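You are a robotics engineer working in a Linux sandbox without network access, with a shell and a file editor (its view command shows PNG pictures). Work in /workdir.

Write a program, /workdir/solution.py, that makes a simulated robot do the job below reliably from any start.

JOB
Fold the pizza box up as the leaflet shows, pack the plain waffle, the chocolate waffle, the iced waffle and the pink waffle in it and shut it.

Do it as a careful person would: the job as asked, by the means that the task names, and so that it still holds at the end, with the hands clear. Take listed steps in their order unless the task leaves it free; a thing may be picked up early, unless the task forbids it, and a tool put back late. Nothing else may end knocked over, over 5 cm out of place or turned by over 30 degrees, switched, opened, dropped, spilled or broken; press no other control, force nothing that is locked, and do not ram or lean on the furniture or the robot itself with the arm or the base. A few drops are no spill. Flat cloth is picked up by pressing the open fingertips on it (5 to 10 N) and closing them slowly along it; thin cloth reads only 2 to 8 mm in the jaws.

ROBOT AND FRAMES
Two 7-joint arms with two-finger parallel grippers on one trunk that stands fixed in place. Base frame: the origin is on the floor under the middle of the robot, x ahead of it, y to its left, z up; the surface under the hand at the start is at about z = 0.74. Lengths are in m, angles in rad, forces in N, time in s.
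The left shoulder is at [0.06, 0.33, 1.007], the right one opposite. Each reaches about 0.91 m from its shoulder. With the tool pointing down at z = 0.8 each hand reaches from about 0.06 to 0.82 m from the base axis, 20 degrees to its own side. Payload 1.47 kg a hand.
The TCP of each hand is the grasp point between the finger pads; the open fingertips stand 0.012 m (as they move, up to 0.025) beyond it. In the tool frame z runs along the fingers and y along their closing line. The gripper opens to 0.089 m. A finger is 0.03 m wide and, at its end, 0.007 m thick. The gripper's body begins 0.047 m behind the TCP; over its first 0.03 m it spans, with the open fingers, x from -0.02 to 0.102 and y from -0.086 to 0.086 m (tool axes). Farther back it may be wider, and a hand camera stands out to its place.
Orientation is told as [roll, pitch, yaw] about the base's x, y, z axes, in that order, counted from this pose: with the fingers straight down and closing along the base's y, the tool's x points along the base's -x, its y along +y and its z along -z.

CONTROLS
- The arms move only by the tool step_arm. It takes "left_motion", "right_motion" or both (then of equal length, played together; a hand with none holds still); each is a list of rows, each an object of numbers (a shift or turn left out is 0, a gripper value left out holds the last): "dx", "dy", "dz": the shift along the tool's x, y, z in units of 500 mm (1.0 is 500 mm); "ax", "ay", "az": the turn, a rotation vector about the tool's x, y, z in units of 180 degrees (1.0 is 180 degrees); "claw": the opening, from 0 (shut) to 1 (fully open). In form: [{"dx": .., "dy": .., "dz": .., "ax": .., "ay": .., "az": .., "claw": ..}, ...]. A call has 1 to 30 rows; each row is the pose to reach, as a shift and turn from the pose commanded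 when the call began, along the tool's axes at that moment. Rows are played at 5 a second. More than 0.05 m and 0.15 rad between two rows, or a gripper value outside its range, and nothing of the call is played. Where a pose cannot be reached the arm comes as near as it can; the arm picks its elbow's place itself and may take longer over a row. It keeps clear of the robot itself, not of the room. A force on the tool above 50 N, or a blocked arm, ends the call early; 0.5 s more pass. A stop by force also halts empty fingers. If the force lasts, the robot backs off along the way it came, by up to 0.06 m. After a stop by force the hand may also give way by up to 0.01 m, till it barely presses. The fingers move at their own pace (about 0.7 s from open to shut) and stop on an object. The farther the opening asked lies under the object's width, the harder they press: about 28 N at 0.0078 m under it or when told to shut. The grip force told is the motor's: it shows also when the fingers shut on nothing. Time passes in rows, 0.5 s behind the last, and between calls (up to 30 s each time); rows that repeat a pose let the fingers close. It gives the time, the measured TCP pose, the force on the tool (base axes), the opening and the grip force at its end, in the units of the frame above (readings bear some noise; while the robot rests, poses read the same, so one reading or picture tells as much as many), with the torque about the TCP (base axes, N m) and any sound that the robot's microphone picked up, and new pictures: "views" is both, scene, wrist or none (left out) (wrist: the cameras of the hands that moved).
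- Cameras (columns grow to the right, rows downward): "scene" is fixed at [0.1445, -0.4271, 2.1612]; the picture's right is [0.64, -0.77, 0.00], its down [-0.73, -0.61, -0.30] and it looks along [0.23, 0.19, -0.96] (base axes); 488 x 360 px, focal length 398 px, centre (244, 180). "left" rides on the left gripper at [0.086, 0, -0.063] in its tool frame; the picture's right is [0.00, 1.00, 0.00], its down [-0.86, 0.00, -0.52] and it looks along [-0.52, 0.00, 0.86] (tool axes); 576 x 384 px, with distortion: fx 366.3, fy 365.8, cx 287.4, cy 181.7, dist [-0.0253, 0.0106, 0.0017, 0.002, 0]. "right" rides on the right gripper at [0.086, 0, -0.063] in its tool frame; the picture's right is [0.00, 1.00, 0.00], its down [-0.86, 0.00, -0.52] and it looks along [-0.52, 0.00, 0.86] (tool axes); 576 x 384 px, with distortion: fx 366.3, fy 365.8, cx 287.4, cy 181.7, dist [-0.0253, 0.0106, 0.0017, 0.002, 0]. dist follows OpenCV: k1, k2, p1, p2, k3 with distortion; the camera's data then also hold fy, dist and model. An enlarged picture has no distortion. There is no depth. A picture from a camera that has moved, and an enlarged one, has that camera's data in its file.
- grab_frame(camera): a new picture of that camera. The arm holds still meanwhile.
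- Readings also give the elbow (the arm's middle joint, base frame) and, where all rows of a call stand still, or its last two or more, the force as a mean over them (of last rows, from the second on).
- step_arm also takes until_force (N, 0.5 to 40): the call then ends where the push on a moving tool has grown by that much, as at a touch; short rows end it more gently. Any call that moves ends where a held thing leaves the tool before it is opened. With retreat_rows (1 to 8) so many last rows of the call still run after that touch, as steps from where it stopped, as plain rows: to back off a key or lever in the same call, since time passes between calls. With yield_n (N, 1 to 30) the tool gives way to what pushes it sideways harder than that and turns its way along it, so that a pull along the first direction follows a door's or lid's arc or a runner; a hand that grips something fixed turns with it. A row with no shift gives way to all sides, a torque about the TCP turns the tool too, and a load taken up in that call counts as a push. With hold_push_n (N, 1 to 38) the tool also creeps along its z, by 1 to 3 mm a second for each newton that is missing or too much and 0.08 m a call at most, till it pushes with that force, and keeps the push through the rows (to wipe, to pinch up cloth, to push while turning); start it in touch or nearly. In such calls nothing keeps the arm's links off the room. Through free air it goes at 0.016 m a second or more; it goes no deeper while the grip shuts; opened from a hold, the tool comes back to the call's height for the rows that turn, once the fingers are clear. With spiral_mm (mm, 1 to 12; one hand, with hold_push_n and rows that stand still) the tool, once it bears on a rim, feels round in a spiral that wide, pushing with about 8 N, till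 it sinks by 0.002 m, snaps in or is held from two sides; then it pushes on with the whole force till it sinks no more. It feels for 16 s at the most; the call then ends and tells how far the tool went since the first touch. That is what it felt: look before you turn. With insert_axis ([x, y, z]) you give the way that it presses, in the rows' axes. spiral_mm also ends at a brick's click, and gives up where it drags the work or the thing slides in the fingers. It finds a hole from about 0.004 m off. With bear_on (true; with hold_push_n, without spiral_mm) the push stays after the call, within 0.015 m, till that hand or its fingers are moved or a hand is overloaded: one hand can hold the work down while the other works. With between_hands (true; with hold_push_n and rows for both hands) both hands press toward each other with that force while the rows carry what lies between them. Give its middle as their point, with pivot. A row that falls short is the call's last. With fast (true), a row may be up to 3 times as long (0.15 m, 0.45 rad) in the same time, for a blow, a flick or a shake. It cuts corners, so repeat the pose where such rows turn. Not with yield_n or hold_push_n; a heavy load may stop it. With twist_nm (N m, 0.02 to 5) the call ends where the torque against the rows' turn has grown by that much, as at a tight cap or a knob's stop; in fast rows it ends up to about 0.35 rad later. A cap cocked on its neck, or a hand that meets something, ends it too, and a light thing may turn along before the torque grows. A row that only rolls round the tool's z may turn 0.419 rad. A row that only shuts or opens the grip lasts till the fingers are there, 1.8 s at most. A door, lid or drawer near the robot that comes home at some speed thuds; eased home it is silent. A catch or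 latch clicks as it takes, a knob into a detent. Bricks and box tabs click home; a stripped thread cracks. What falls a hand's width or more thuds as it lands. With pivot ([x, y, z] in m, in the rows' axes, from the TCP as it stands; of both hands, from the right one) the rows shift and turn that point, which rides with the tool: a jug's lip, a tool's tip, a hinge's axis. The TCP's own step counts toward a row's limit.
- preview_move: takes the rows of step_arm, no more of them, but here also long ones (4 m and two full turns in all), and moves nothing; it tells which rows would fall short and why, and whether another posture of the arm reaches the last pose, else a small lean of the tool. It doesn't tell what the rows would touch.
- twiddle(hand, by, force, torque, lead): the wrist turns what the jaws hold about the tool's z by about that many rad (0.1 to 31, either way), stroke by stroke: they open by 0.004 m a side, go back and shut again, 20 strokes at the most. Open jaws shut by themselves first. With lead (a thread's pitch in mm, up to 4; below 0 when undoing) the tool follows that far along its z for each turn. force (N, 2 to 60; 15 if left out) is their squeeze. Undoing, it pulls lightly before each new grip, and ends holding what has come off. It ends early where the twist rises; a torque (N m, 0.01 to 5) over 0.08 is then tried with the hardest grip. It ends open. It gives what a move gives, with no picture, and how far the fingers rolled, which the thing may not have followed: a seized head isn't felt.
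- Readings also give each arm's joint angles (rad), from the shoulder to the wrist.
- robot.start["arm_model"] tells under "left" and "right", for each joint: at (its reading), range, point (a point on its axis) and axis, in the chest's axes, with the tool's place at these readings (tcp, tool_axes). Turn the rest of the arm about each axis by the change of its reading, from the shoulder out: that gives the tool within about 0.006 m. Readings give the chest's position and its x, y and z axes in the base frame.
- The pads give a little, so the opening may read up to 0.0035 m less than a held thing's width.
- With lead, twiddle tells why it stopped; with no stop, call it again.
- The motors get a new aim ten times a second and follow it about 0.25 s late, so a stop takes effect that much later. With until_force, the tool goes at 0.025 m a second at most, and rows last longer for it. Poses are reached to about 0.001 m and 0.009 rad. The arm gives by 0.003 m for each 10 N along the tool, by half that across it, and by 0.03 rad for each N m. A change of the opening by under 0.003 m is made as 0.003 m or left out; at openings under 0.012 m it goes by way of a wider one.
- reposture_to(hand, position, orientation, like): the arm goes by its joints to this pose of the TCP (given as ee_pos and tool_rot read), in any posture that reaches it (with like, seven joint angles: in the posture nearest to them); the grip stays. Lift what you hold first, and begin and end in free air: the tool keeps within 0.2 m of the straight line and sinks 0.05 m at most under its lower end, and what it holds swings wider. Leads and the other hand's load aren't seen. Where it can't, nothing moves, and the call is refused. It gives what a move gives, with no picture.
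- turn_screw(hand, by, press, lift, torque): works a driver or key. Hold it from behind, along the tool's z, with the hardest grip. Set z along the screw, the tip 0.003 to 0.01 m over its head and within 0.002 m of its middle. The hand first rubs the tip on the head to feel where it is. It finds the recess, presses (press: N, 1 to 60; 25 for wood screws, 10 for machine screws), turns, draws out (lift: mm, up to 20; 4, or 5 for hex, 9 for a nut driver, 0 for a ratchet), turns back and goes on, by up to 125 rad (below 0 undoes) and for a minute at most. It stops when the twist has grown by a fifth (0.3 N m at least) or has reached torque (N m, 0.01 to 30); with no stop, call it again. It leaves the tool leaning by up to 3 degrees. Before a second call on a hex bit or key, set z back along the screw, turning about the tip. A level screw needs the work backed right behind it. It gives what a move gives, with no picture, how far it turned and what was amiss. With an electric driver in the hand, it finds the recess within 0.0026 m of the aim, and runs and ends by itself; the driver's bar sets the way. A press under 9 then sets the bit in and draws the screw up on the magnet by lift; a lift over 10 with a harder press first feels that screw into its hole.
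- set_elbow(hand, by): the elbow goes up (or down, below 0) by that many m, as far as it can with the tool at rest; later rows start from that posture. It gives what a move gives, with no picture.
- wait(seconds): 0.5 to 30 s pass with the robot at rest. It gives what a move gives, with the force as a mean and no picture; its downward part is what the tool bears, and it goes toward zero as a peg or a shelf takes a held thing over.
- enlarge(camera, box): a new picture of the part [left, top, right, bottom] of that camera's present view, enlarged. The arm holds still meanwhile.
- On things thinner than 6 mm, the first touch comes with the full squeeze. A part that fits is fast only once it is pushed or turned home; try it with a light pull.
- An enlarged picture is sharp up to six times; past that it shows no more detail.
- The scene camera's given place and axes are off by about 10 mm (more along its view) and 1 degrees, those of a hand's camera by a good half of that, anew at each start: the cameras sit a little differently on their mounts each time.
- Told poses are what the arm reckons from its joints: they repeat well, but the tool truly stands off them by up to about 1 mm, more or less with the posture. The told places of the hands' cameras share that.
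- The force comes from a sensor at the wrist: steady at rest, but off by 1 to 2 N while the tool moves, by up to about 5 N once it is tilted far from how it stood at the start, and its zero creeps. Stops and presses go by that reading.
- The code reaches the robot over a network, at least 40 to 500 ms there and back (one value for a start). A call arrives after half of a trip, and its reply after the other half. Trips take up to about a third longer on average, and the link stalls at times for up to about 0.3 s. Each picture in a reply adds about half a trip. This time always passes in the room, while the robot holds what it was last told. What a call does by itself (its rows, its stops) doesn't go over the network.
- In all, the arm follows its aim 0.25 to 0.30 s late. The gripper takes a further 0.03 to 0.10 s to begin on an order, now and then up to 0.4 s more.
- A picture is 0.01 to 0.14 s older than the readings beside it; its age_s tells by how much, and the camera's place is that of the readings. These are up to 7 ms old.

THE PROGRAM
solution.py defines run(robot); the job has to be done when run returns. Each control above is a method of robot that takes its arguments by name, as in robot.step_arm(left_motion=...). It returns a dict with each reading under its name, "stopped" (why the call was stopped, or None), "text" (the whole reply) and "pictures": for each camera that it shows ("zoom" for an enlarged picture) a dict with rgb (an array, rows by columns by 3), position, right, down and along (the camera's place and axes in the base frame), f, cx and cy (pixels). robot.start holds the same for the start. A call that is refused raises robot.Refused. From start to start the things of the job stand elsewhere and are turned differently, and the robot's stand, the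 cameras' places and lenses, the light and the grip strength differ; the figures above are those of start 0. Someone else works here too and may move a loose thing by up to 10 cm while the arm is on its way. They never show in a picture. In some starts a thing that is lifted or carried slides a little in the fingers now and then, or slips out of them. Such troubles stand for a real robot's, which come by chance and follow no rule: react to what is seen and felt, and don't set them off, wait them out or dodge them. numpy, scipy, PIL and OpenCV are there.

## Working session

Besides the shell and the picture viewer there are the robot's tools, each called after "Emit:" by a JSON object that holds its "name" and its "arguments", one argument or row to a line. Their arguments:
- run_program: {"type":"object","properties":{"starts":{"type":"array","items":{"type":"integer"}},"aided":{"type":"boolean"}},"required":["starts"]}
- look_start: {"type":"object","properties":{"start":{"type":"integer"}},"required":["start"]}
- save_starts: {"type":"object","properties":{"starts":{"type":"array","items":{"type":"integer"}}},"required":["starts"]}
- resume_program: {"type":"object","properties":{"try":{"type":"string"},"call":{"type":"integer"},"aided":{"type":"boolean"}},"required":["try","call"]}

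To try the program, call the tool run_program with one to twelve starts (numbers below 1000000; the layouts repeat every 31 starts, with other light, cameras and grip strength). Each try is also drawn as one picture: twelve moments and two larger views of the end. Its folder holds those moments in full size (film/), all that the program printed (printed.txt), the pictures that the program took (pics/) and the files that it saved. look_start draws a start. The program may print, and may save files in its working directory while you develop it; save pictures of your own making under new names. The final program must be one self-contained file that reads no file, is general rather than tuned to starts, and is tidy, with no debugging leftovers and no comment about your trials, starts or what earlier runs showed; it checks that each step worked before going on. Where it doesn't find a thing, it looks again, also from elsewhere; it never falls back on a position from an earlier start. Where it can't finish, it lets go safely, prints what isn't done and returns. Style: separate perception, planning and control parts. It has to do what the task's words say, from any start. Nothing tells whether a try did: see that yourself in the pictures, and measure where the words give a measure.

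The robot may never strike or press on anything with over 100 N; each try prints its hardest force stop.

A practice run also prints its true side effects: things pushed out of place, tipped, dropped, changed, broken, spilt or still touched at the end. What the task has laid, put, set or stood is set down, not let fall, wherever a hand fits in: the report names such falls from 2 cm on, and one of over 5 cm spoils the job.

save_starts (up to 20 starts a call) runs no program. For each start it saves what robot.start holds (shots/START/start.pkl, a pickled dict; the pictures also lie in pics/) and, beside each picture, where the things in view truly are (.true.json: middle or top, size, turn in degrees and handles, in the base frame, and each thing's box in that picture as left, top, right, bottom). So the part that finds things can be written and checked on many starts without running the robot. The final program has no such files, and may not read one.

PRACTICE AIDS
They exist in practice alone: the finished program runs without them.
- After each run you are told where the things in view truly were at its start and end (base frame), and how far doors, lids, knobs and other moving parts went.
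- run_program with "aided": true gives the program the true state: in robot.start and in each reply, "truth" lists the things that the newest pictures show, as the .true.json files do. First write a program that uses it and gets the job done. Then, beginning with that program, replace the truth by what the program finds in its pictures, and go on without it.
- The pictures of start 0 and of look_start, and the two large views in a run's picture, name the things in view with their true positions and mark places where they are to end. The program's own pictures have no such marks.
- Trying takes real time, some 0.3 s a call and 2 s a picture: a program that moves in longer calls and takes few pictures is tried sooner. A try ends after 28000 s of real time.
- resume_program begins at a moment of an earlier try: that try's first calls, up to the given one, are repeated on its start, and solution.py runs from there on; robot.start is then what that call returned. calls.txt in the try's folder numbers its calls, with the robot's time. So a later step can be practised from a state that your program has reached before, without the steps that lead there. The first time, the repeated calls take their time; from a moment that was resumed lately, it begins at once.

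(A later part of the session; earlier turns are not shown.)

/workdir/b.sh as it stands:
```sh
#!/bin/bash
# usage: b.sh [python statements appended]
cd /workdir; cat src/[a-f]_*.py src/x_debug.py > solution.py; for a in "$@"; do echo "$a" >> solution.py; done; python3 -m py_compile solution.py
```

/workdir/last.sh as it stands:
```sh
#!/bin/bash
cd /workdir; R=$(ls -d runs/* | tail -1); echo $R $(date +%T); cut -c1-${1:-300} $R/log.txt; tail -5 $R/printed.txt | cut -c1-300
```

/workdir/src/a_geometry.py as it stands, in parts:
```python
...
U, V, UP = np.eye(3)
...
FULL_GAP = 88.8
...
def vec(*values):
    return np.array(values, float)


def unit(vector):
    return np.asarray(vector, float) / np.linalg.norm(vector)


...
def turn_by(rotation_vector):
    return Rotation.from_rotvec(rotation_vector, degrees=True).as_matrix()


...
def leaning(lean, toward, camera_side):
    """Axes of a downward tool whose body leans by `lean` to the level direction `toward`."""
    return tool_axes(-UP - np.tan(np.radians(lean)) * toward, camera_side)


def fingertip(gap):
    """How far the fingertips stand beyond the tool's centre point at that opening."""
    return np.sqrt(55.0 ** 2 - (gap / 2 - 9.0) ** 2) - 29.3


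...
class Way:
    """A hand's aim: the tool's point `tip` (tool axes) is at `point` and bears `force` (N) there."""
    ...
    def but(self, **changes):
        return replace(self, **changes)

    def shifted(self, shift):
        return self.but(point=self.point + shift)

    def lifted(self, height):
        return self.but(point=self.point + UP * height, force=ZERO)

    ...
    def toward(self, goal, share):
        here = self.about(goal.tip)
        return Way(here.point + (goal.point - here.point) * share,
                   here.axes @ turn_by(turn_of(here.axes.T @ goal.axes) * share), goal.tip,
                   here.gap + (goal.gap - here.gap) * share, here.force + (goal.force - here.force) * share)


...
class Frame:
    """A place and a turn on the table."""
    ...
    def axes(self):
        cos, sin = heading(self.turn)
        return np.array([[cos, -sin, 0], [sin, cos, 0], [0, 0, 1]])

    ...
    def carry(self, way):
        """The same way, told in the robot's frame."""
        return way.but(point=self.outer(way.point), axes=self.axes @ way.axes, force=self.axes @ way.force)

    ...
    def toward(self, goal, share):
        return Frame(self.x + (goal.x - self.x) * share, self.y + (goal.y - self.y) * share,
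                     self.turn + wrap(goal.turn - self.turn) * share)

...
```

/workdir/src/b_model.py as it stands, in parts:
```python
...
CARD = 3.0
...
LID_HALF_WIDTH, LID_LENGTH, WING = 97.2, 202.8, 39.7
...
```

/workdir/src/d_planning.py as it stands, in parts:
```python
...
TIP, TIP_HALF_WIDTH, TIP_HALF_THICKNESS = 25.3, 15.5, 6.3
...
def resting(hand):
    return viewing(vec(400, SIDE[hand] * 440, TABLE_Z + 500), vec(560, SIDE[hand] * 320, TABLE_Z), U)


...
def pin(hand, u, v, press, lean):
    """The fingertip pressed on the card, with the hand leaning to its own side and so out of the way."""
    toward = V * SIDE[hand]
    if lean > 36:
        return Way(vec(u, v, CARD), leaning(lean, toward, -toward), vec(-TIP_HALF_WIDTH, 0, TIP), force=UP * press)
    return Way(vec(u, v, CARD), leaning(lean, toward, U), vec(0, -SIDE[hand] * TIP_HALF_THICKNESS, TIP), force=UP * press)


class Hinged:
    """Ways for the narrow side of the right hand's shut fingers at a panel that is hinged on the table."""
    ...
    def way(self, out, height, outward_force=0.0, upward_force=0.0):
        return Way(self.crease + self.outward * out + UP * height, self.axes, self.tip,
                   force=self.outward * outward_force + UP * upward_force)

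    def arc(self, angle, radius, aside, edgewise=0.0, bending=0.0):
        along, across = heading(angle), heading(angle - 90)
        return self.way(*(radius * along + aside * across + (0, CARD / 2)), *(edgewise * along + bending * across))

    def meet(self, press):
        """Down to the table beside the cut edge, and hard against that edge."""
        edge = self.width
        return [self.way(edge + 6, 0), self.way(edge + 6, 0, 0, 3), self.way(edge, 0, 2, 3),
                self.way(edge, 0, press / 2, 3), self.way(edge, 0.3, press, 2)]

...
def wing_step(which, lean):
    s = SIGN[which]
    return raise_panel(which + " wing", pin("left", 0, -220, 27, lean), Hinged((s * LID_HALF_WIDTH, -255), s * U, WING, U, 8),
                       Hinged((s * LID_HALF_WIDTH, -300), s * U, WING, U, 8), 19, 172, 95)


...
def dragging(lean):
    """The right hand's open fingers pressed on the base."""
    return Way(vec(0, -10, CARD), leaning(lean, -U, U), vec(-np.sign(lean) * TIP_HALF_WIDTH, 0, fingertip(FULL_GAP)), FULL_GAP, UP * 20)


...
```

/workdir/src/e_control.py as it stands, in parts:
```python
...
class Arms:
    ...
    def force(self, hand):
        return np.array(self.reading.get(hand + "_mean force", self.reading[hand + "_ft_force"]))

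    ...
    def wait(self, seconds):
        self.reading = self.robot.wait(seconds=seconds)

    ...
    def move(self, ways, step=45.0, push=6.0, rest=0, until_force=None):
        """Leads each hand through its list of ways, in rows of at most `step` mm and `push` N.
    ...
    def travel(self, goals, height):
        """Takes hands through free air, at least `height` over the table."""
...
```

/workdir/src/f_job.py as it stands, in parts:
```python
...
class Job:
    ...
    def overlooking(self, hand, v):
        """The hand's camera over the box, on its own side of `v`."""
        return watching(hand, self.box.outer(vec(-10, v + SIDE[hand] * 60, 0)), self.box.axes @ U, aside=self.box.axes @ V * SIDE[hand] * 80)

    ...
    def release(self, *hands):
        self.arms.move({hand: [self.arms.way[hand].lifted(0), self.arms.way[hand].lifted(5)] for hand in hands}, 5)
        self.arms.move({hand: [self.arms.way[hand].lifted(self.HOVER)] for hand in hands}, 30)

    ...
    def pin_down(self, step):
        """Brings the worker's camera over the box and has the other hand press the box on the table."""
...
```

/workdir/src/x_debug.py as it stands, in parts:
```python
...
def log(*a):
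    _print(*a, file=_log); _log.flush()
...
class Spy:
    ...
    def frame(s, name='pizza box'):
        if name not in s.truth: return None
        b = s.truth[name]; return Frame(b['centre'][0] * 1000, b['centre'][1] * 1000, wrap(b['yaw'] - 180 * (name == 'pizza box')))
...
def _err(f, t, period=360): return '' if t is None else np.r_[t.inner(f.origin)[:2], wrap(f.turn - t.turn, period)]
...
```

```bash
cd /workdir && cat > tmp/t1.py <<'E'
RESUME='/workdir/runs/063_start9/state_10.pkl'
def TEST(job):
    step=wing_step('near',36); grip=job.pin_down(step); A=job.arms; B=job.box.axes.T
    def go(ways,st,rest=1):
        ways=[job.box.carry(w) for w in ways]
        A.move({'right':ways,'left':[grip.but(force=grip.force-.65*w.force*(1,1,0)) for w in ways]},st,push=3,rest=rest)
        return f"{np.round(B@A.force('right'))} {SPY.truth['pizza box right lid wing']['now']}"
    first=True
    for broad,dodge,yaw,press,dz,lean in ((0,0,0,19,0,0),(0,0,0,14,0,0),(0,0,0,23,0,0),(0,0,3,19,0,0),(0,2,0,19,0,0),(0,4,0,19,0,0),(0,0,0,19,1,0),(0,0,0,19,2,0),(0,0,0,19,1,6),(0,8,0,14,0,0),(0,8,0,19,-1.5,0),(1,0,0,19,0,0),(1,0,0,19,1,0),(1,0,0,19,2,0)):
        H=Hinged((-LID_HALF_WIDTH,-262),-U,WING,U,dodge)
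        if broad: H.axes=leaning(1,-U,-V); H.tip=vec(0,np.sign(H.axes[0,1])*6.3,TIP)
        H.axes=turn_by(UP*yaw)@turn_by(-V*lean)@H.axes
        if first or broad: job.travel(right=job.box.carry(H.way(WING+6,70)))
        go([H.way(WING+6,5)],30,0)
        if first: SPY.grab_frame(camera='right'); first=False
        a=go([w.shifted(UP*dz) for w in H.meet(press)],4)
        b=go([H.arc(a,WING,1.2,press,330/WING*min(a/18,1)).shifted(UP*dz) for a in (4,10,15)],3,3)
        log((broad,dodge,yaw,press,dz,lean),a,b)
        go([H.way(WING+6,14)],4,0)
    go([H.way(WING+6,70)],30,0); job.release('left'); job.travel(left=resting('left'))
    job.folds={**job.folds}
    for press,dx,dy,dt in ((20,20,-60,0),(30,0,60,0),(20,0,0,15),(12,-20,-40,-15)):
        t=SPY.frame(); job.travel(right=job.overlooking('right',0)); SPY.grab_frame(camera='right'); t=job.box=SPY.frame()
        g=dragging(0).but(force=UP*press); job.travel(right=t.carry(g).lifted(70)); job.press('right',t.carry(g))
        goal=Frame(t.x+dx,t.y+dy,t.turn+dt)
        for k in range(1,5):
            f=t.toward(goal,k/4); w=f.carry(g); A.move({'right':[w.but(force=w.force-.3*press*unit(vec(dx,dy,5))*(1,1,0))]},12,rest=1)
            log('  drag',press,_err(SPY.frame(),f),A.force('right'),A.reading['right_ft_torque'])
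        job.release('right')
E
./b.sh "$(cat tmp/t1.py)"
```

```text
(no output)
```

Emit:
{"name": "resume_program", "arguments": {
  "try": "063_start9",
  "call": 236,
  "aided": true
}}

```text
start 9: the program ran to its end; ended at 718 s after 116 calls; force stops 0; side effects: none; picture: runs/065_start9/film.png
truly, at the start (base frame, m): pizza box middle [0.61, -0.249, 0.741], turned -175.0 degrees; plain waffle middle [0.855, 0.036, 0.757], turned -14.0 degrees; pizza box inside top [0.61, -0.251, 0.743], turned -175.0 degrees; chocolate waffle middle [0.771, 0.062, 0.757], turned -19.0 degrees; iced waffle middle [0.892, 0.156, 0.757], turned -21.0 degrees; pink waffle middle [0.808, 0.182, 0.757], turned -15.0 degrees; pizza box right side middle [0.484, -0.26, 0.741], turned to 0.0 degrees (shut 90.0, open 0.0); pizza box right front ear middle [0.473, -0.128, 0.741], turned to -0.0 degrees (shut 90.0, open 0.0); waffle board middle [0.831, 0.109, 0.744], turned -17.0 degrees; pizza box inner wall middle [0.594, -0.065, 0.741], turned to 0.0 degrees (shut 90.0, open 0.0); pizza box right back ear middle [0.496, -0.39, 0.741], turned to 0.0 degrees (shut 90.0, open 0.0); pizza box wall top middle [0.596, -0.092, 0.741], turned to 0.0 degrees (shut 90.0, open 0.0); pizza box front wall middle [0.598, -0.119, 0.741], turned to -0.0 degrees (shut 90.0, open 0.0); pizza box back wall middle [0.621, -0.38, 0.741], turned to -0.0 degrees (shut 90.0, open 0.0); pizza box left front ear middle [0.723, -0.107, 0.741], turned to -0.0 degrees (shut 90.0, open 0.0)
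truly, at the end (base frame, m): pizza box middle [0.517, -0.104, 0.741], turned 171.0 degrees; plain waffle middle [0.855, 0.036, 0.757], turned -14.0 degrees; pizza box inside top [0.517, -0.105, 0.743], turned 171.0 degrees; chocolate waffle middle [0.771, 0.062, 0.757], turned -19.0 degrees; iced waffle middle [0.892, 0.156, 0.757], turned -21.0 degrees; pink waffle middle [0.808, 0.182, 0.757], turned -15.0 degrees; pizza box right side middle [0.417, -0.089, 0.766], turned to 90.0 degrees (shut 90.0, open 0.0); pizza box wall top middle [0.533, -0.001, 0.79], turned to 86.4 degrees (shut 90.0, open 0.0); pizza box left side middle [0.618, -0.119, 0.766], turned to 90.0 degrees (shut 90.0, open 0.0); pizza box inner wall middle [0.532, -0.005, 0.766], turned to 92.7 degrees (shut 90.0, open 0.0); pizza box right back ear middle [0.428, -0.196, 0.765], turned to 87.6 degrees (shut 90.0, open 0.0); pizza box front wall middle [0.533, 0.002, 0.766], turned to 89.4 degrees (shut 90.0, open 0.0); pizza box left back ear middle [0.575, -0.218, 0.765], turned to 87.4 degrees (shut 90.0, open 0.0); pizza box back wall middle [0.498, -0.233, 0.743], turned to 4.2 degrees (shut 90.0, open 0.0); pizza box lid middle [0.479, -0.357, 0.749], turned to -2.3 degrees (shut 90.0, open 0.0); pizza box left lid wing middle [0.572, -0.374, 0.767], turned to 97.9 degrees (shut 90.0, open 0.0)
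truly, parts that move: pizza box right side turns from 90 (shut) to 0 (open) degrees: 0 at the start, 0 to 90.1 on the way, 90 at the end; pizza box right front ear turns from 90 (shut) to 0 (open) degrees: -0 at the start, -0 to 89.6 on the way, 89.6 at the end; pizza box inner wall turns from 90 (shut) to 0 (open) degrees: 0 at the start, 0 to 92.7 on the way, 92.7 at the end; pizza box right back ear turns from 90 (shut) to 0 (open) degrees: 0 at the start, 0 to 87.7 on the way, 87.6 at the end; pizza box wall top turns from 90 (shut) to 0 (open) degrees: 0 at the start, 0 to 86.4 on the way, 86.4 at the end; pizza box front wall turns from 90 (shut) to 0 (open) degrees: -0 at the start, -0 to 89.4 on the way, 89.4 at the end; pizza box back wall turns from 90 (shut) to 0 (open) degrees: -0 at the start, -0 to 4.2 on the way, 4.2 at the end; pizza box left front ear turns from 90 (shut) to 0 (open) degrees: -0 at the start, -0 to 89.6 on the way, 89.6 at the end
```

```bash
cd /workdir && ./last.sh 220
```

```text
runs/065_start9 02:59:28
  #238 fit right [516.7 -62.5   0.8] agr 0.48 doubt 1.3 err [ 0.7 -0.5 -0.2]
  #240 press left 27 [-0.6 -1.  23.6]
  #241 fit right [516.5 -61.9   1.2] agr 0.59 doubt 1.0 err [0.5 0.1 0.2]
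(0, 0, 0, 19, 0, 0) [-17.  -1.   0.] 0.8 [-17.  -1.  -2.] 16.8
(0, 0, 0, 14, 0, 0) [-12.  -0.   0.] 2.1 [-1. -0. -0.] 2.4
(0, 0, 0, 23, 0, 0) [-21.  -0.   0.] 1.8 [-21.   0.  -1.] 18.6
(0, 0, 3, 19, 0, 0) [-18.   1.   1.] 5.0 [-17.   1.   0.] 23.4
(0, 2, 0, 19, 0, 0) [-17.  -1.   1.] 8.6 [-15.  -1.  -0.] 27.6
(0, 4, 0, 19, 0, 0) [-17.  -2.   2.] 10.9 [-15.  -1.   0.] 30.1
(0, 0, 0, 19, 1, 0) [-17.  -1.   2.] 13.2 [-11.  -1.  -1.] 33.7
(0, 0, 0, 19, 2, 0) [-17.  -2.   3.] 14.6 [-11.  -0.  -0.] 35.6
(0, 0, 0, 19, 1, 6) [-15.  -1.   3.] 16.7 [-7.  0. -2.] 36.2
(0, 8, 0, 14, 0, 0) [-11.  -1.   3.] 17.9 [-6. -1. -2.] 34.4
(0, 8, 0, 19, -1.5, 0) [-15.   0.   4.] 18.6 [-8.  1. -2.] 38.7
(1, 0, 0, 19, 0, 0) [-27.  -1.   8.] 19.4 [-17.  -2.   8.] 47.0
(1, 0, 0, 19, 1, 0) [-25.  -0.   8.] 22.6 [-13.   0.   5.] 49.8
(1, 0, 0, 19, 2, 0) [-26.   0.  10.] 25.3 [-11.  -0.   3.] 52.5
  #311 press right 20 [-1.   0.2 17.8]
  drag 20 [-1.  1.  0.] [-2.2  4.9 17.1] [0.34, -0.07, 0.03]
  drag 20 [0. 1. 0.] [-2.3  4.6 17.4] [0.45, -0.09, 0.03]
  drag 20 [-0.9  3.   0. ] [-1.4  5.8 15.4] [0.52, -0.11, 0.01]
  drag 20 [-0.9  2.   0. ] [-2.1  4.1 15.9] [0.53, -0.14, 0.03]
  #322 press right 30 [-2.   0.3 29.2]
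  drag 30 [-0.2 -5.   0. ] [-0.6 -8.8 26.9] [-0.62, -0.18, 0.02]
  drag 30 [-0.2 -7.   0. ] [-1.1 -9.8 26.3] [-0.71, -0.24, 0.0]
  drag 30 [-0.2 -7.   0. ] [-2.7 -9.9 26.9] [-0.75, -0.25, -0.04]
  drag 30 [-0.2 -6.   0. ] [-0.7 -8.1 25.8] [-0.72, -0.24, -0.05]
   #327 note: stopped in row 7 (right hand): the held thing left the tool; the commanded pose is now the measured one
  #334 press right 20 [-0.5  0.6 17.4]
  drag 20 [ 0.   0.  -3.8] [ 1.3  0.5 16.8] [0.18, -0.1, -0.29]
  drag 20 [ 0.   0.  -7.5] [ 0.2  0.4 16.3] [0.09, -0.16, -0.3]
  drag 20 [  0.    0.  -11.2] [-0.2  0.2 14.5] [0.1, -0.2, -0.33]
  drag 20 [  0.   0. -15.] [-0.4  0.6 14.5] [0.1, -0.17, -0.32]
   #339 note: stopped in row 5 (right hand): the held thing left the tool; the commanded pose is now the measured one
  #346 press right 12 [-1.2 -0.2 11.5]
  drag 12 [1.  0.  0.8] [1.9 1.5 9.7] [0.23, -0.2, 0.06]
  drag 12 [1.  0.1 2.5] [ 0.7  1.9 10.8] [0.28, -0.22, 0.12]
  drag 12 [1.8 1.3 3.2] [ 0.4  2.1 10.6] [0.36, -0.21, 0.13]
  drag 12 [2.5 2.6 4. ] [ 1.1  1.9 10.7] [0.26, -0.2, 0.16]
end 717.6 BW=4
```

```bash
cd /workdir && cat > tmp/t1.py <<'E'
RESUME='/workdir/runs/063_start9/state_10.pkl'
def TEST(job):
    A=job.arms; B=job.box.axes.T
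    grip=job.box.carry(pin('left',0,50,36,30)); job.travel(left=grip.lifted(70)); job.press('left',grip)
    def op(lean,gap=FULL_GAP): return Way(vec(0,-250,CARD),leaning(lean,-U,U),vec(-np.sign(lean)*15.5,0,fingertip(gap)),gap,UP*10)
    for name,g in (('open0',op(0)),('open18',op(18)),('open35',op(35)),('half0',op(0,50)),('shut0',op(0,0)),('shut18',op(18,0)),('thin30',pin('right',0,-250,10,30)),('narrow45',pin('right',0,-250,10,45))):
        g=job.box.carry(g); job.travel(right=g.lifted(20)); A.wait(.6); z=A.force('right'); A.move({'right':[g.lifted(0),g]},5,rest=2); t=f'{name} {B@(A.force("right")-z)} {np.round(A.reading["right_ft_torque"],2).tolist()}'
        for d in ((0,-22),(0,0),(22,0),(0,0)):
            A.move({'right':[g.shifted(job.box.axes@vec(*d,0))]},5,rest=2); f=B@(A.force('right')-z); t+=f' | {np.round(f)} {np.hypot(*f[:2])/f[2]:.2f}'
        log(t); A.move({'right':[g.lifted(0),g.lifted(20)]},10)
    job.release('left','right')
E
./b.sh "$(cat tmp/t1.py)"
```

```text
(no output)
```

Emit:
{"name": "resume_program", "arguments": {
  "try": "063_start9",
  "call": 236,
  "aided": true
}}

```text
start 9: the program ran to its end; ended at 515 s after 2 calls; force stops 0; side effects: none; picture: runs/066_start9/film.png
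truly, at the start (base frame, m): pizza box middle [0.61, -0.249, 0.741], turned -175.0 degrees; plain waffle middle [0.855, 0.036, 0.757], turned -14.0 degrees; pizza box inside top [0.61, -0.251, 0.743], turned -175.0 degrees; chocolate waffle middle [0.771, 0.062, 0.757], turned -19.0 degrees; iced waffle middle [0.892, 0.156, 0.757], turned -21.0 degrees; pink waffle middle [0.808, 0.182, 0.757], turned -15.0 degrees; pizza box right side middle [0.484, -0.26, 0.741], turned to 0.0 degrees (shut 90.0, open 0.0); pizza box right front ear middle [0.473, -0.128, 0.741], turned to -0.0 degrees (shut 90.0, open 0.0); waffle board middle [0.831, 0.109, 0.744], turned -17.0 degrees; pizza box inner wall middle [0.594, -0.065, 0.741], turned to 0.0 degrees (shut 90.0, open 0.0); pizza box right back ear middle [0.496, -0.39, 0.741], turned to 0.0 degrees (shut 90.0, open 0.0); pizza box wall top middle [0.596, -0.092, 0.741], turned to 0.0 degrees (shut 90.0, open 0.0); pizza box front wall middle [0.598, -0.119, 0.741], turned to -0.0 degrees (shut 90.0, open 0.0); pizza box back wall middle [0.621, -0.38, 0.741], turned to -0.0 degrees (shut 90.0, open 0.0); pizza box left front ear middle [0.723, -0.107, 0.741], turned to -0.0 degrees (shut 90.0, open 0.0)
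truly, at the end (base frame, m): pizza box middle [0.517, -0.062, 0.741], turned -179.0 degrees; plain waffle middle [0.855, 0.036, 0.757], turned -14.0 degrees; pizza box inside top [0.517, -0.064, 0.743], turned -179.0 degrees; chocolate waffle middle [0.771, 0.062, 0.757], turned -19.0 degrees; iced waffle middle [0.892, 0.156, 0.757], turned -21.0 degrees; pink waffle middle [0.808, 0.182, 0.757], turned -15.0 degrees; pizza box inner wall middle [0.515, 0.038, 0.766], turned to 92.7 degrees (shut 90.0, open 0.0); pizza box wall top middle [0.514, 0.042, 0.79], turned to 86.4 degrees (shut 90.0, open 0.0); pizza box left side middle [0.618, -0.06, 0.766], turned to 90.1 degrees (shut 90.0, open 0.0); pizza box right side middle [0.415, -0.064, 0.766], turned to 90.1 degrees (shut 90.0, open 0.0); pizza box left back ear middle [0.593, -0.165, 0.765], turned to 87.6 degrees (shut 90.0, open 0.0); pizza box right back ear middle [0.444, -0.168, 0.765], turned to 87.7 degrees (shut 90.0, open 0.0); pizza box back wall middle [0.519, -0.193, 0.743], turned to 4.3 degrees (shut 90.0, open 0.0); pizza box lid flap middle [0.524, -0.432, 0.768], turned to 47.4 degrees (shut 90.0, open 0.0); pizza box lid middle [0.522, -0.318, 0.749], turned to -2.0 degrees (shut 90.0, open 0.0); pizza box right lid wing middle [0.406, -0.324, 0.749], turned to 0.1 degrees (shut 90.0, open 0.0)
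truly, parts that move: pizza box right side turns from 90 (shut) to 0 (open) degrees: 0 at the start, 0 to 90.1 on the way, 90.1 at the end; pizza box right front ear turns from 90 (shut) to 0 (open) degrees: -0 at the start, -0 to -0 on the way, -0 at the end; pizza box inner wall turns from 90 (shut) to 0 (open) degrees: 0 at the start, 0 to 92.7 on the way, 92.7 at the end; pizza box right back ear turns from 90 (shut) to 0 (open) degrees: 0 at the start, 0 to 87.7 on the way, 87.7 at the end; pizza box wall top turns from 90 (shut) to 0 (open) degrees: 0 at the start, 0 to 86.4 on the way, 86.4 at the end; pizza box front wall turns from 90 (shut) to 0 (open) degrees: -0 at the start, -0 to 89.4 on the way, 89.4 at the end; pizza box back wall turns from 90 (shut) to 0 (open) degrees: -0 at the start, -0 to 4.3 on the way, 4.3 at the end; pizza box left front ear turns from 90 (shut) to 0 (open) degrees: -0 at the start, -0 to -0 on the way, -0 at the end
```

```bash
cd /workdir && ./last.sh 220 | grep -v "held thing"
```

```text
runs/066_start9 03:01:28
Traceback (most recent call last):
  File "solution.py", line 1668, in run
    if TEST: return TEST(job)
                    ~~~~^^^^^
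  File "solution.py", line 1679, in TEST
    grip=job.box.carry(pin('left',0,50,36,30)); job.travel(left=grip.lifted(70)); job.press('left',grip)
                                                                                  ~~~~~~~~~^^^^^^^^^^^^^
  File "solution.py", line 1634, in press
    _Job.press(s, hand, grip); log(f'  #{SPY.n} press', hand, round(grip.force[2]), s.box.axes.T @ s.arms.force(hand))
    ~~~~~~~~~~^^^^^^^^^^^^^^^
  File "solution.py", line 1356, in press
    raise Trouble("something is in the way of the hand")
<run_path>.Trouble: something is in the way of the hand

end 515.5 BW=4 LID=-2 FL=47
```

```bash
cd /workdir; ls; ls src tmp runs | head -150; wc -l src/*.py; cat b.sh mk.sh last.sh
```

```text
__pycache__
b.sh
dev
last.sh
mk.sh
pics
runs
shots
solution.py
src
start0
tmp
runs:
004_start9
005_start21
006_start21
007_start21
008_start21
009_start21
010_start21
011_start21
012_start21
013_start21
014_start21
015_start21
016_start21
017_start21
018_start21
019_start21
020_start21
021_start21
022_start21
023_start21
024_start21
025_start21
026_start21
027_start21
028_start21
029_start21
030_start21
031_start21
032_start10
032_start12
032_start20
032_start30
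033_start21
034_start21
035_start21
036_start21
037_start21
038_start21
039_start21
040_start21
041_start21
042_start21
043_start21
044_start21
045_start21
046_start21
047_start21
048_start21
049_start21
050_start21
051_start21
052_start21
053_start21
054_start21
055_start21
056_start21
057_start21
058_start21
059_start21
060_start21
061_start21
062_start34
062_start37
062_start40
063_start21
063_start9
064_start9
065_start9
066_start9

src:
a_geometry.py
b_model.py
c_perception.py
d_planning.py
e_control.py
f_job.py
t_survey.py
x_debug.py

tmp:
a.png
b.png
col.py
col2.py
f1.py
f2.py
fitc.py
geo.py
hand.py
k1.py
lay.py
layouts.pkl
lib.py
line.py
m0.png
m1.png
m2.png
mont.py
o1.txt
o2.py
o2.txt
ortho.py
plan1.py
plan2.py
r1.py
t1.py
tile.py
v1.py
w1.py
w2.py
w3.py
  149 src/a_geometry.py
   99 src/b_model.py
  317 src/c_perception.py
  529 src/d_planning.py
  191 src/e_control.py
  303 src/f_job.py
   29 src/t_survey.py
   87 src/x_debug.py
 1704 total
#!/bin/bash
# usage: b.sh [python statements appended]
cd /workdir; cat src/[a-f]_*.py src/x_debug.py > solution.py; for a in "$@"; do echo "$a" >> solution.py; done; python3 -m py_compile solution.py
#!/bin/bash
cd /workdir; cat "$@" > solution.py; python3 -m py_compile solution.py
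#!/bin/bash
cd /workdir; R=$(ls -d runs/* | tail -1); echo $R $(date +%T); cut -c1-${1:-300} $R/log.txt; tail -5 $R/printed.txt | cut -c1-300
```

```bash
cd /workdir; cat src/a_geometry.py src/b_model.py
```

```text
"""Folds the pizza box as its leaflet shows, packs the four waffles in it and shuts it.

Lengths are in mm and angles in degrees, except where the robot itself is addressed.
The box's frame lies on the table under the middle of its base: v points to the front wall,
u across it (away from the robot). The parts: geometry, perception, planning, control, job.
"""
import itertools
import re
from dataclasses import dataclass, field, replace

import cv2
import numpy as np
from scipy import ndimage
from scipy.optimize import least_squares
from scipy.spatial.transform import Rotation

# ======================================================================== geometry

U, V, UP = np.eye(3)
ZERO = np.zeros(3)
TABLE_Z = 740.0
HANDS = ("left", "right")
OTHER = {"left": "right", "right": "left"}
SIDE = {"left": 1, "right": -1}
FULL_GAP = 88.8
FINGERS_DOWN = np.diag([-1.0, 1.0, -1.0])


class Trouble(Exception):
    """A step did not go as it should."""


def vec(*values):
    return np.array(values, float)


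def unit(vector):
    return np.asarray(vector, float) / np.linalg.norm(vector)


def heading(angle):
    """The plane unit vector at that angle."""
    return vec(np.cos(np.radians(angle)), np.sin(np.radians(angle)))


def angle_of(vector):
    return np.degrees(np.arctan2(vector[1], vector[0]))


def wrap(angle, period=360.0):
    return (angle + period / 2) % period - period / 2


def turn_by(rotation_vector):
    return Rotation.from_rotvec(rotation_vector, degrees=True).as_matrix()


def turn_of(matrix):
    return Rotation.from_matrix(matrix).as_rotvec(degrees=True)


def tool_axes(along, camera_side):
    """Axes of a tool whose fingers point `along` and whose camera stands out to `camera_side`."""
    z = unit(along)
    x = unit(camera_side - z * (camera_side @ z))
    return np.column_stack([x, np.cross(z, x), z])


def leaning(lean, toward, camera_side):
    """Axes of a downward tool whose body leans by `lean` to the level direction `toward`."""
    return tool_axes(-UP - np.tan(np.radians(lean)) * toward, camera_side)


def fingertip(gap):
    """How far the fingertips stand beyond the tool's centre point at that opening."""
    return np.sqrt(55.0 ** 2 - (gap / 2 - 9.0) ** 2) - 29.3


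@dataclass(frozen=True)
class Way:
    """A hand's aim: the tool's point `tip` (tool axes) is at `point` and bears `force` (N) there."""
    point: np.ndarray
    axes: np.ndarray
    tip: np.ndarray = field(default_factory=ZERO.copy)
    gap: float = 0.0
    force: np.ndarray = field(default_factory=ZERO.copy)

    @property
    def tcp(self):
        return self.point - self.axes @ self.tip

    def but(self, **changes):
        return replace(self, **changes)

    def shifted(self, shift):
        return self.but(point=self.point + shift)

    def lifted(self, height):
        return self.but(point=self.point + UP * height, force=ZERO)

    def about(self, tip):
        return self.but(point=self.point + self.axes @ (tip - self.tip), tip=tip)

    def toward(self, goal, share):
        here = self.about(goal.tip)
        return Way(here.point + (goal.point - here.point) * share,
                   here.axes @ turn_by(turn_of(here.axes.T @ goal.axes) * share), goal.tip,
                   here.gap + (goal.gap - here.gap) * share, here.force + (goal.force - here.force) * share)


@dataclass(frozen=True)
class Frame:
    """A place and a turn on the table."""
    x: float
    y: float
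    turn: float

    @property
    def origin(self):
        return vec(self.x, self.y, TABLE_Z)

    @property
    def axes(self):
        cos, sin = heading(self.turn)
        return np.array([[cos, -sin, 0], [sin, cos, 0], [0, 0, 1]])

    def outer(self, points):
        return points @ self.axes.T + self.origin

    def inner(self, points):
        return (points - self.origin) @ self.axes

    def carry(self, way):
        """The same way, told in the robot's frame."""
        return way.but(point=self.outer(way.point), axes=self.axes @ way.axes, force=self.axes @ way.force)

    def place(self, inner):
        """A frame that is given within this one, told in the robot's frame."""
        return Frame(*self.outer(vec(inner.x, inner.y, 0))[:2], self.turn + inner.turn)

    def toward(self, goal, share):
        return Frame(self.x + (goal.x - self.x) * share, self.y + (goal.y - self.y) * share,
                     self.turn + wrap(goal.turn - self.turn) * share)

    def apart(self, other):
        """The distance and the angle between two frames."""
        return np.hypot(self.x - other.x, self.y - other.y), abs(wrap(self.turn - other.turn))


# The blank, as it lies flat: creases and cut edges.
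CARD = 3.0
HALF_WIDTH, HALF_LENGTH, WALL = 101.5, 106.6, 48.2
EAR_CREASE = 103.0
WALL_TOP, INNER_WALL = 6.7, 44.6
LID_HALF_WIDTH, LID_LENGTH, WING = 97.2, 202.8, 39.7
INNER_CREASE = HALF_LENGTH + WALL + WALL_TOP
LID_CREASE = -HALF_LENGTH - WALL
FLAP_CREASE = LID_CREASE - LID_LENGTH

# A waffle's frame has u across it and v along it, toward the end that bears no topping.
WAFFLES = ("plain", "chocolate", "iced", "pink")
WAFFLE_WIDTH, WAFFLE_LENGTH, WAFFLE_HEIGHT = 52.0, 78.0, 19.0
BOARD_WIDTH, BOARD_LENGTH, BOARD_HEIGHT = 185.0, 270.0, 8.0


@dataclass(frozen=True)
class Panel:
    """A piece of the blank: what it hangs on, a point of that crease, the way out from it, its outline."""
    parent: str
    crease: tuple
    outward: np.ndarray
    outline: list


def _panels():
    def mirrored(half):
        return half + [(-u, v) for u, v in reversed(half)]

    def strip(half_width, start, end):
        return mirrored([(half_width, start), (half_width, end)])

    inner_end = INNER_CREASE + INNER_WALL
    panels = {
        "base": Panel("", (0, 0), V, strip(HALF_WIDTH, -HALF_LENGTH, HALF_LENGTH)),
        "front wall": Panel("base", (0, HALF_LENGTH), V, strip(HALF_WIDTH, HALF_LENGTH, HALF_LENGTH + WALL)),
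        "wall top": Panel("front wall", (0, HALF_LENGTH + WALL), V, strip(99, HALF_LENGTH + WALL, INNER_CREASE)),
        "inner wall": Panel("wall top", (0, INNER_CREASE), V, mirrored(
            [(99, INNER_CREASE), (96, inner_end), (73, inner_end), (70, inner_end + 3), (41, inner_end + 3), (38, inner_end)])),
        "back wall": Panel("base", (0, -HALF_LENGTH), -V, strip(HALF_WIDTH, LID_CREASE, -HALF_LENGTH)),
        "lid": Panel("back wall", (0, LID_CREASE), -V, strip(LID_HALF_WIDTH, FLAP_CREASE, LID_CREASE)),
        "flap": Panel("lid", (0, FLAP_CREASE), -V, mirrored([(92, FLAP_CREASE), (80, FLAP_CREASE - 39)])),
    }
    rim = HALF_WIDTH + WALL
    for name, s in (("far", 1), ("near", -1)):
        def sided(outline):
            return [(s * u, v) for u, v in outline]

        panels[name + " side"] = Panel("base", (s * HALF_WIDTH, 0), s * U, sided(
            [(HALF_WIDTH, -EAR_CREASE), (rim, -EAR_CREASE), (rim, EAR_CREASE), (HALF_WIDTH, EAR_CREASE)]))
        for end, t, tip in ((" front ear", 1, 161.6), (" back ear", -1, 159.0)):
            panels[name + end] = Panel(name + " side", (0, t * EAR_CREASE), t * V, sided(
                [(103, t * EAR_CREASE), (148, t * EAR_CREASE), (148, t * (tip - 20)), (138, t * tip), (103, t * tip)]))
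        panels[name + " wing"] = Panel("lid", (s * LID_HALF_WIDTH, 0), s * U, sided(
            [(LID_HALF_WIDTH, -160), (109, -164.5), (119.5, -175.5), (LID_HALF_WIDTH + WING, -205.5),
             (LID_HALF_WIDTH + WING, -335), (LID_HALF_WIDTH, -350.8)]))
    return panels


PANELS = _panels()


def placements(folds):
    """Each panel's turn and shift from its flat place, for the given crease angles."""
    placed = {"": (np.eye(3), ZERO)}
    for name, panel in PANELS.items():
        turn, shift = placed[panel.parent]
        if folds.get(name):
            pivot = vec(*panel.crease, CARD / 2)
            own = turn_by(np.cross(panel.outward, UP) * folds[name])
            turn, shift = turn @ own, turn @ (pivot - own @ pivot) + shift
        placed[name] = turn, shift
    return placed


def at_height(outline, height):
    return np.column_stack([np.asarray(outline, float), np.full(len(outline), float(height))])


def rectangle(width, length, middle=0.0):
    return at_height([(a * width / 2, middle + b * length / 2) for a, b in ((1, 1), (-1, 1), (-1, -1), (1, -1))], 0)


def faces(folds):
    """Both faces of every panel, as polygons in the box's frame."""
    placed = placements(folds)
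    return [at_height(panel.outline, z) @ placed[name][0].T + placed[name][1] for name, panel in PANELS.items() for z in (0, CARD)]


def along_outline(outline, spacing):
    """Points along a polygon, clear of its corners, and the direction at each."""
    points, directions = [], []
    for start, end in zip(np.array(outline, float), np.roll(outline, -1, axis=0)):
        count = int(np.linalg.norm(end - start) // spacing)
        points += [start + (end - start) * (k + 0.5) / count for k in range(count)]
        directions += [unit(end - start)] * count
    return np.array(points), np.array(directions)
```

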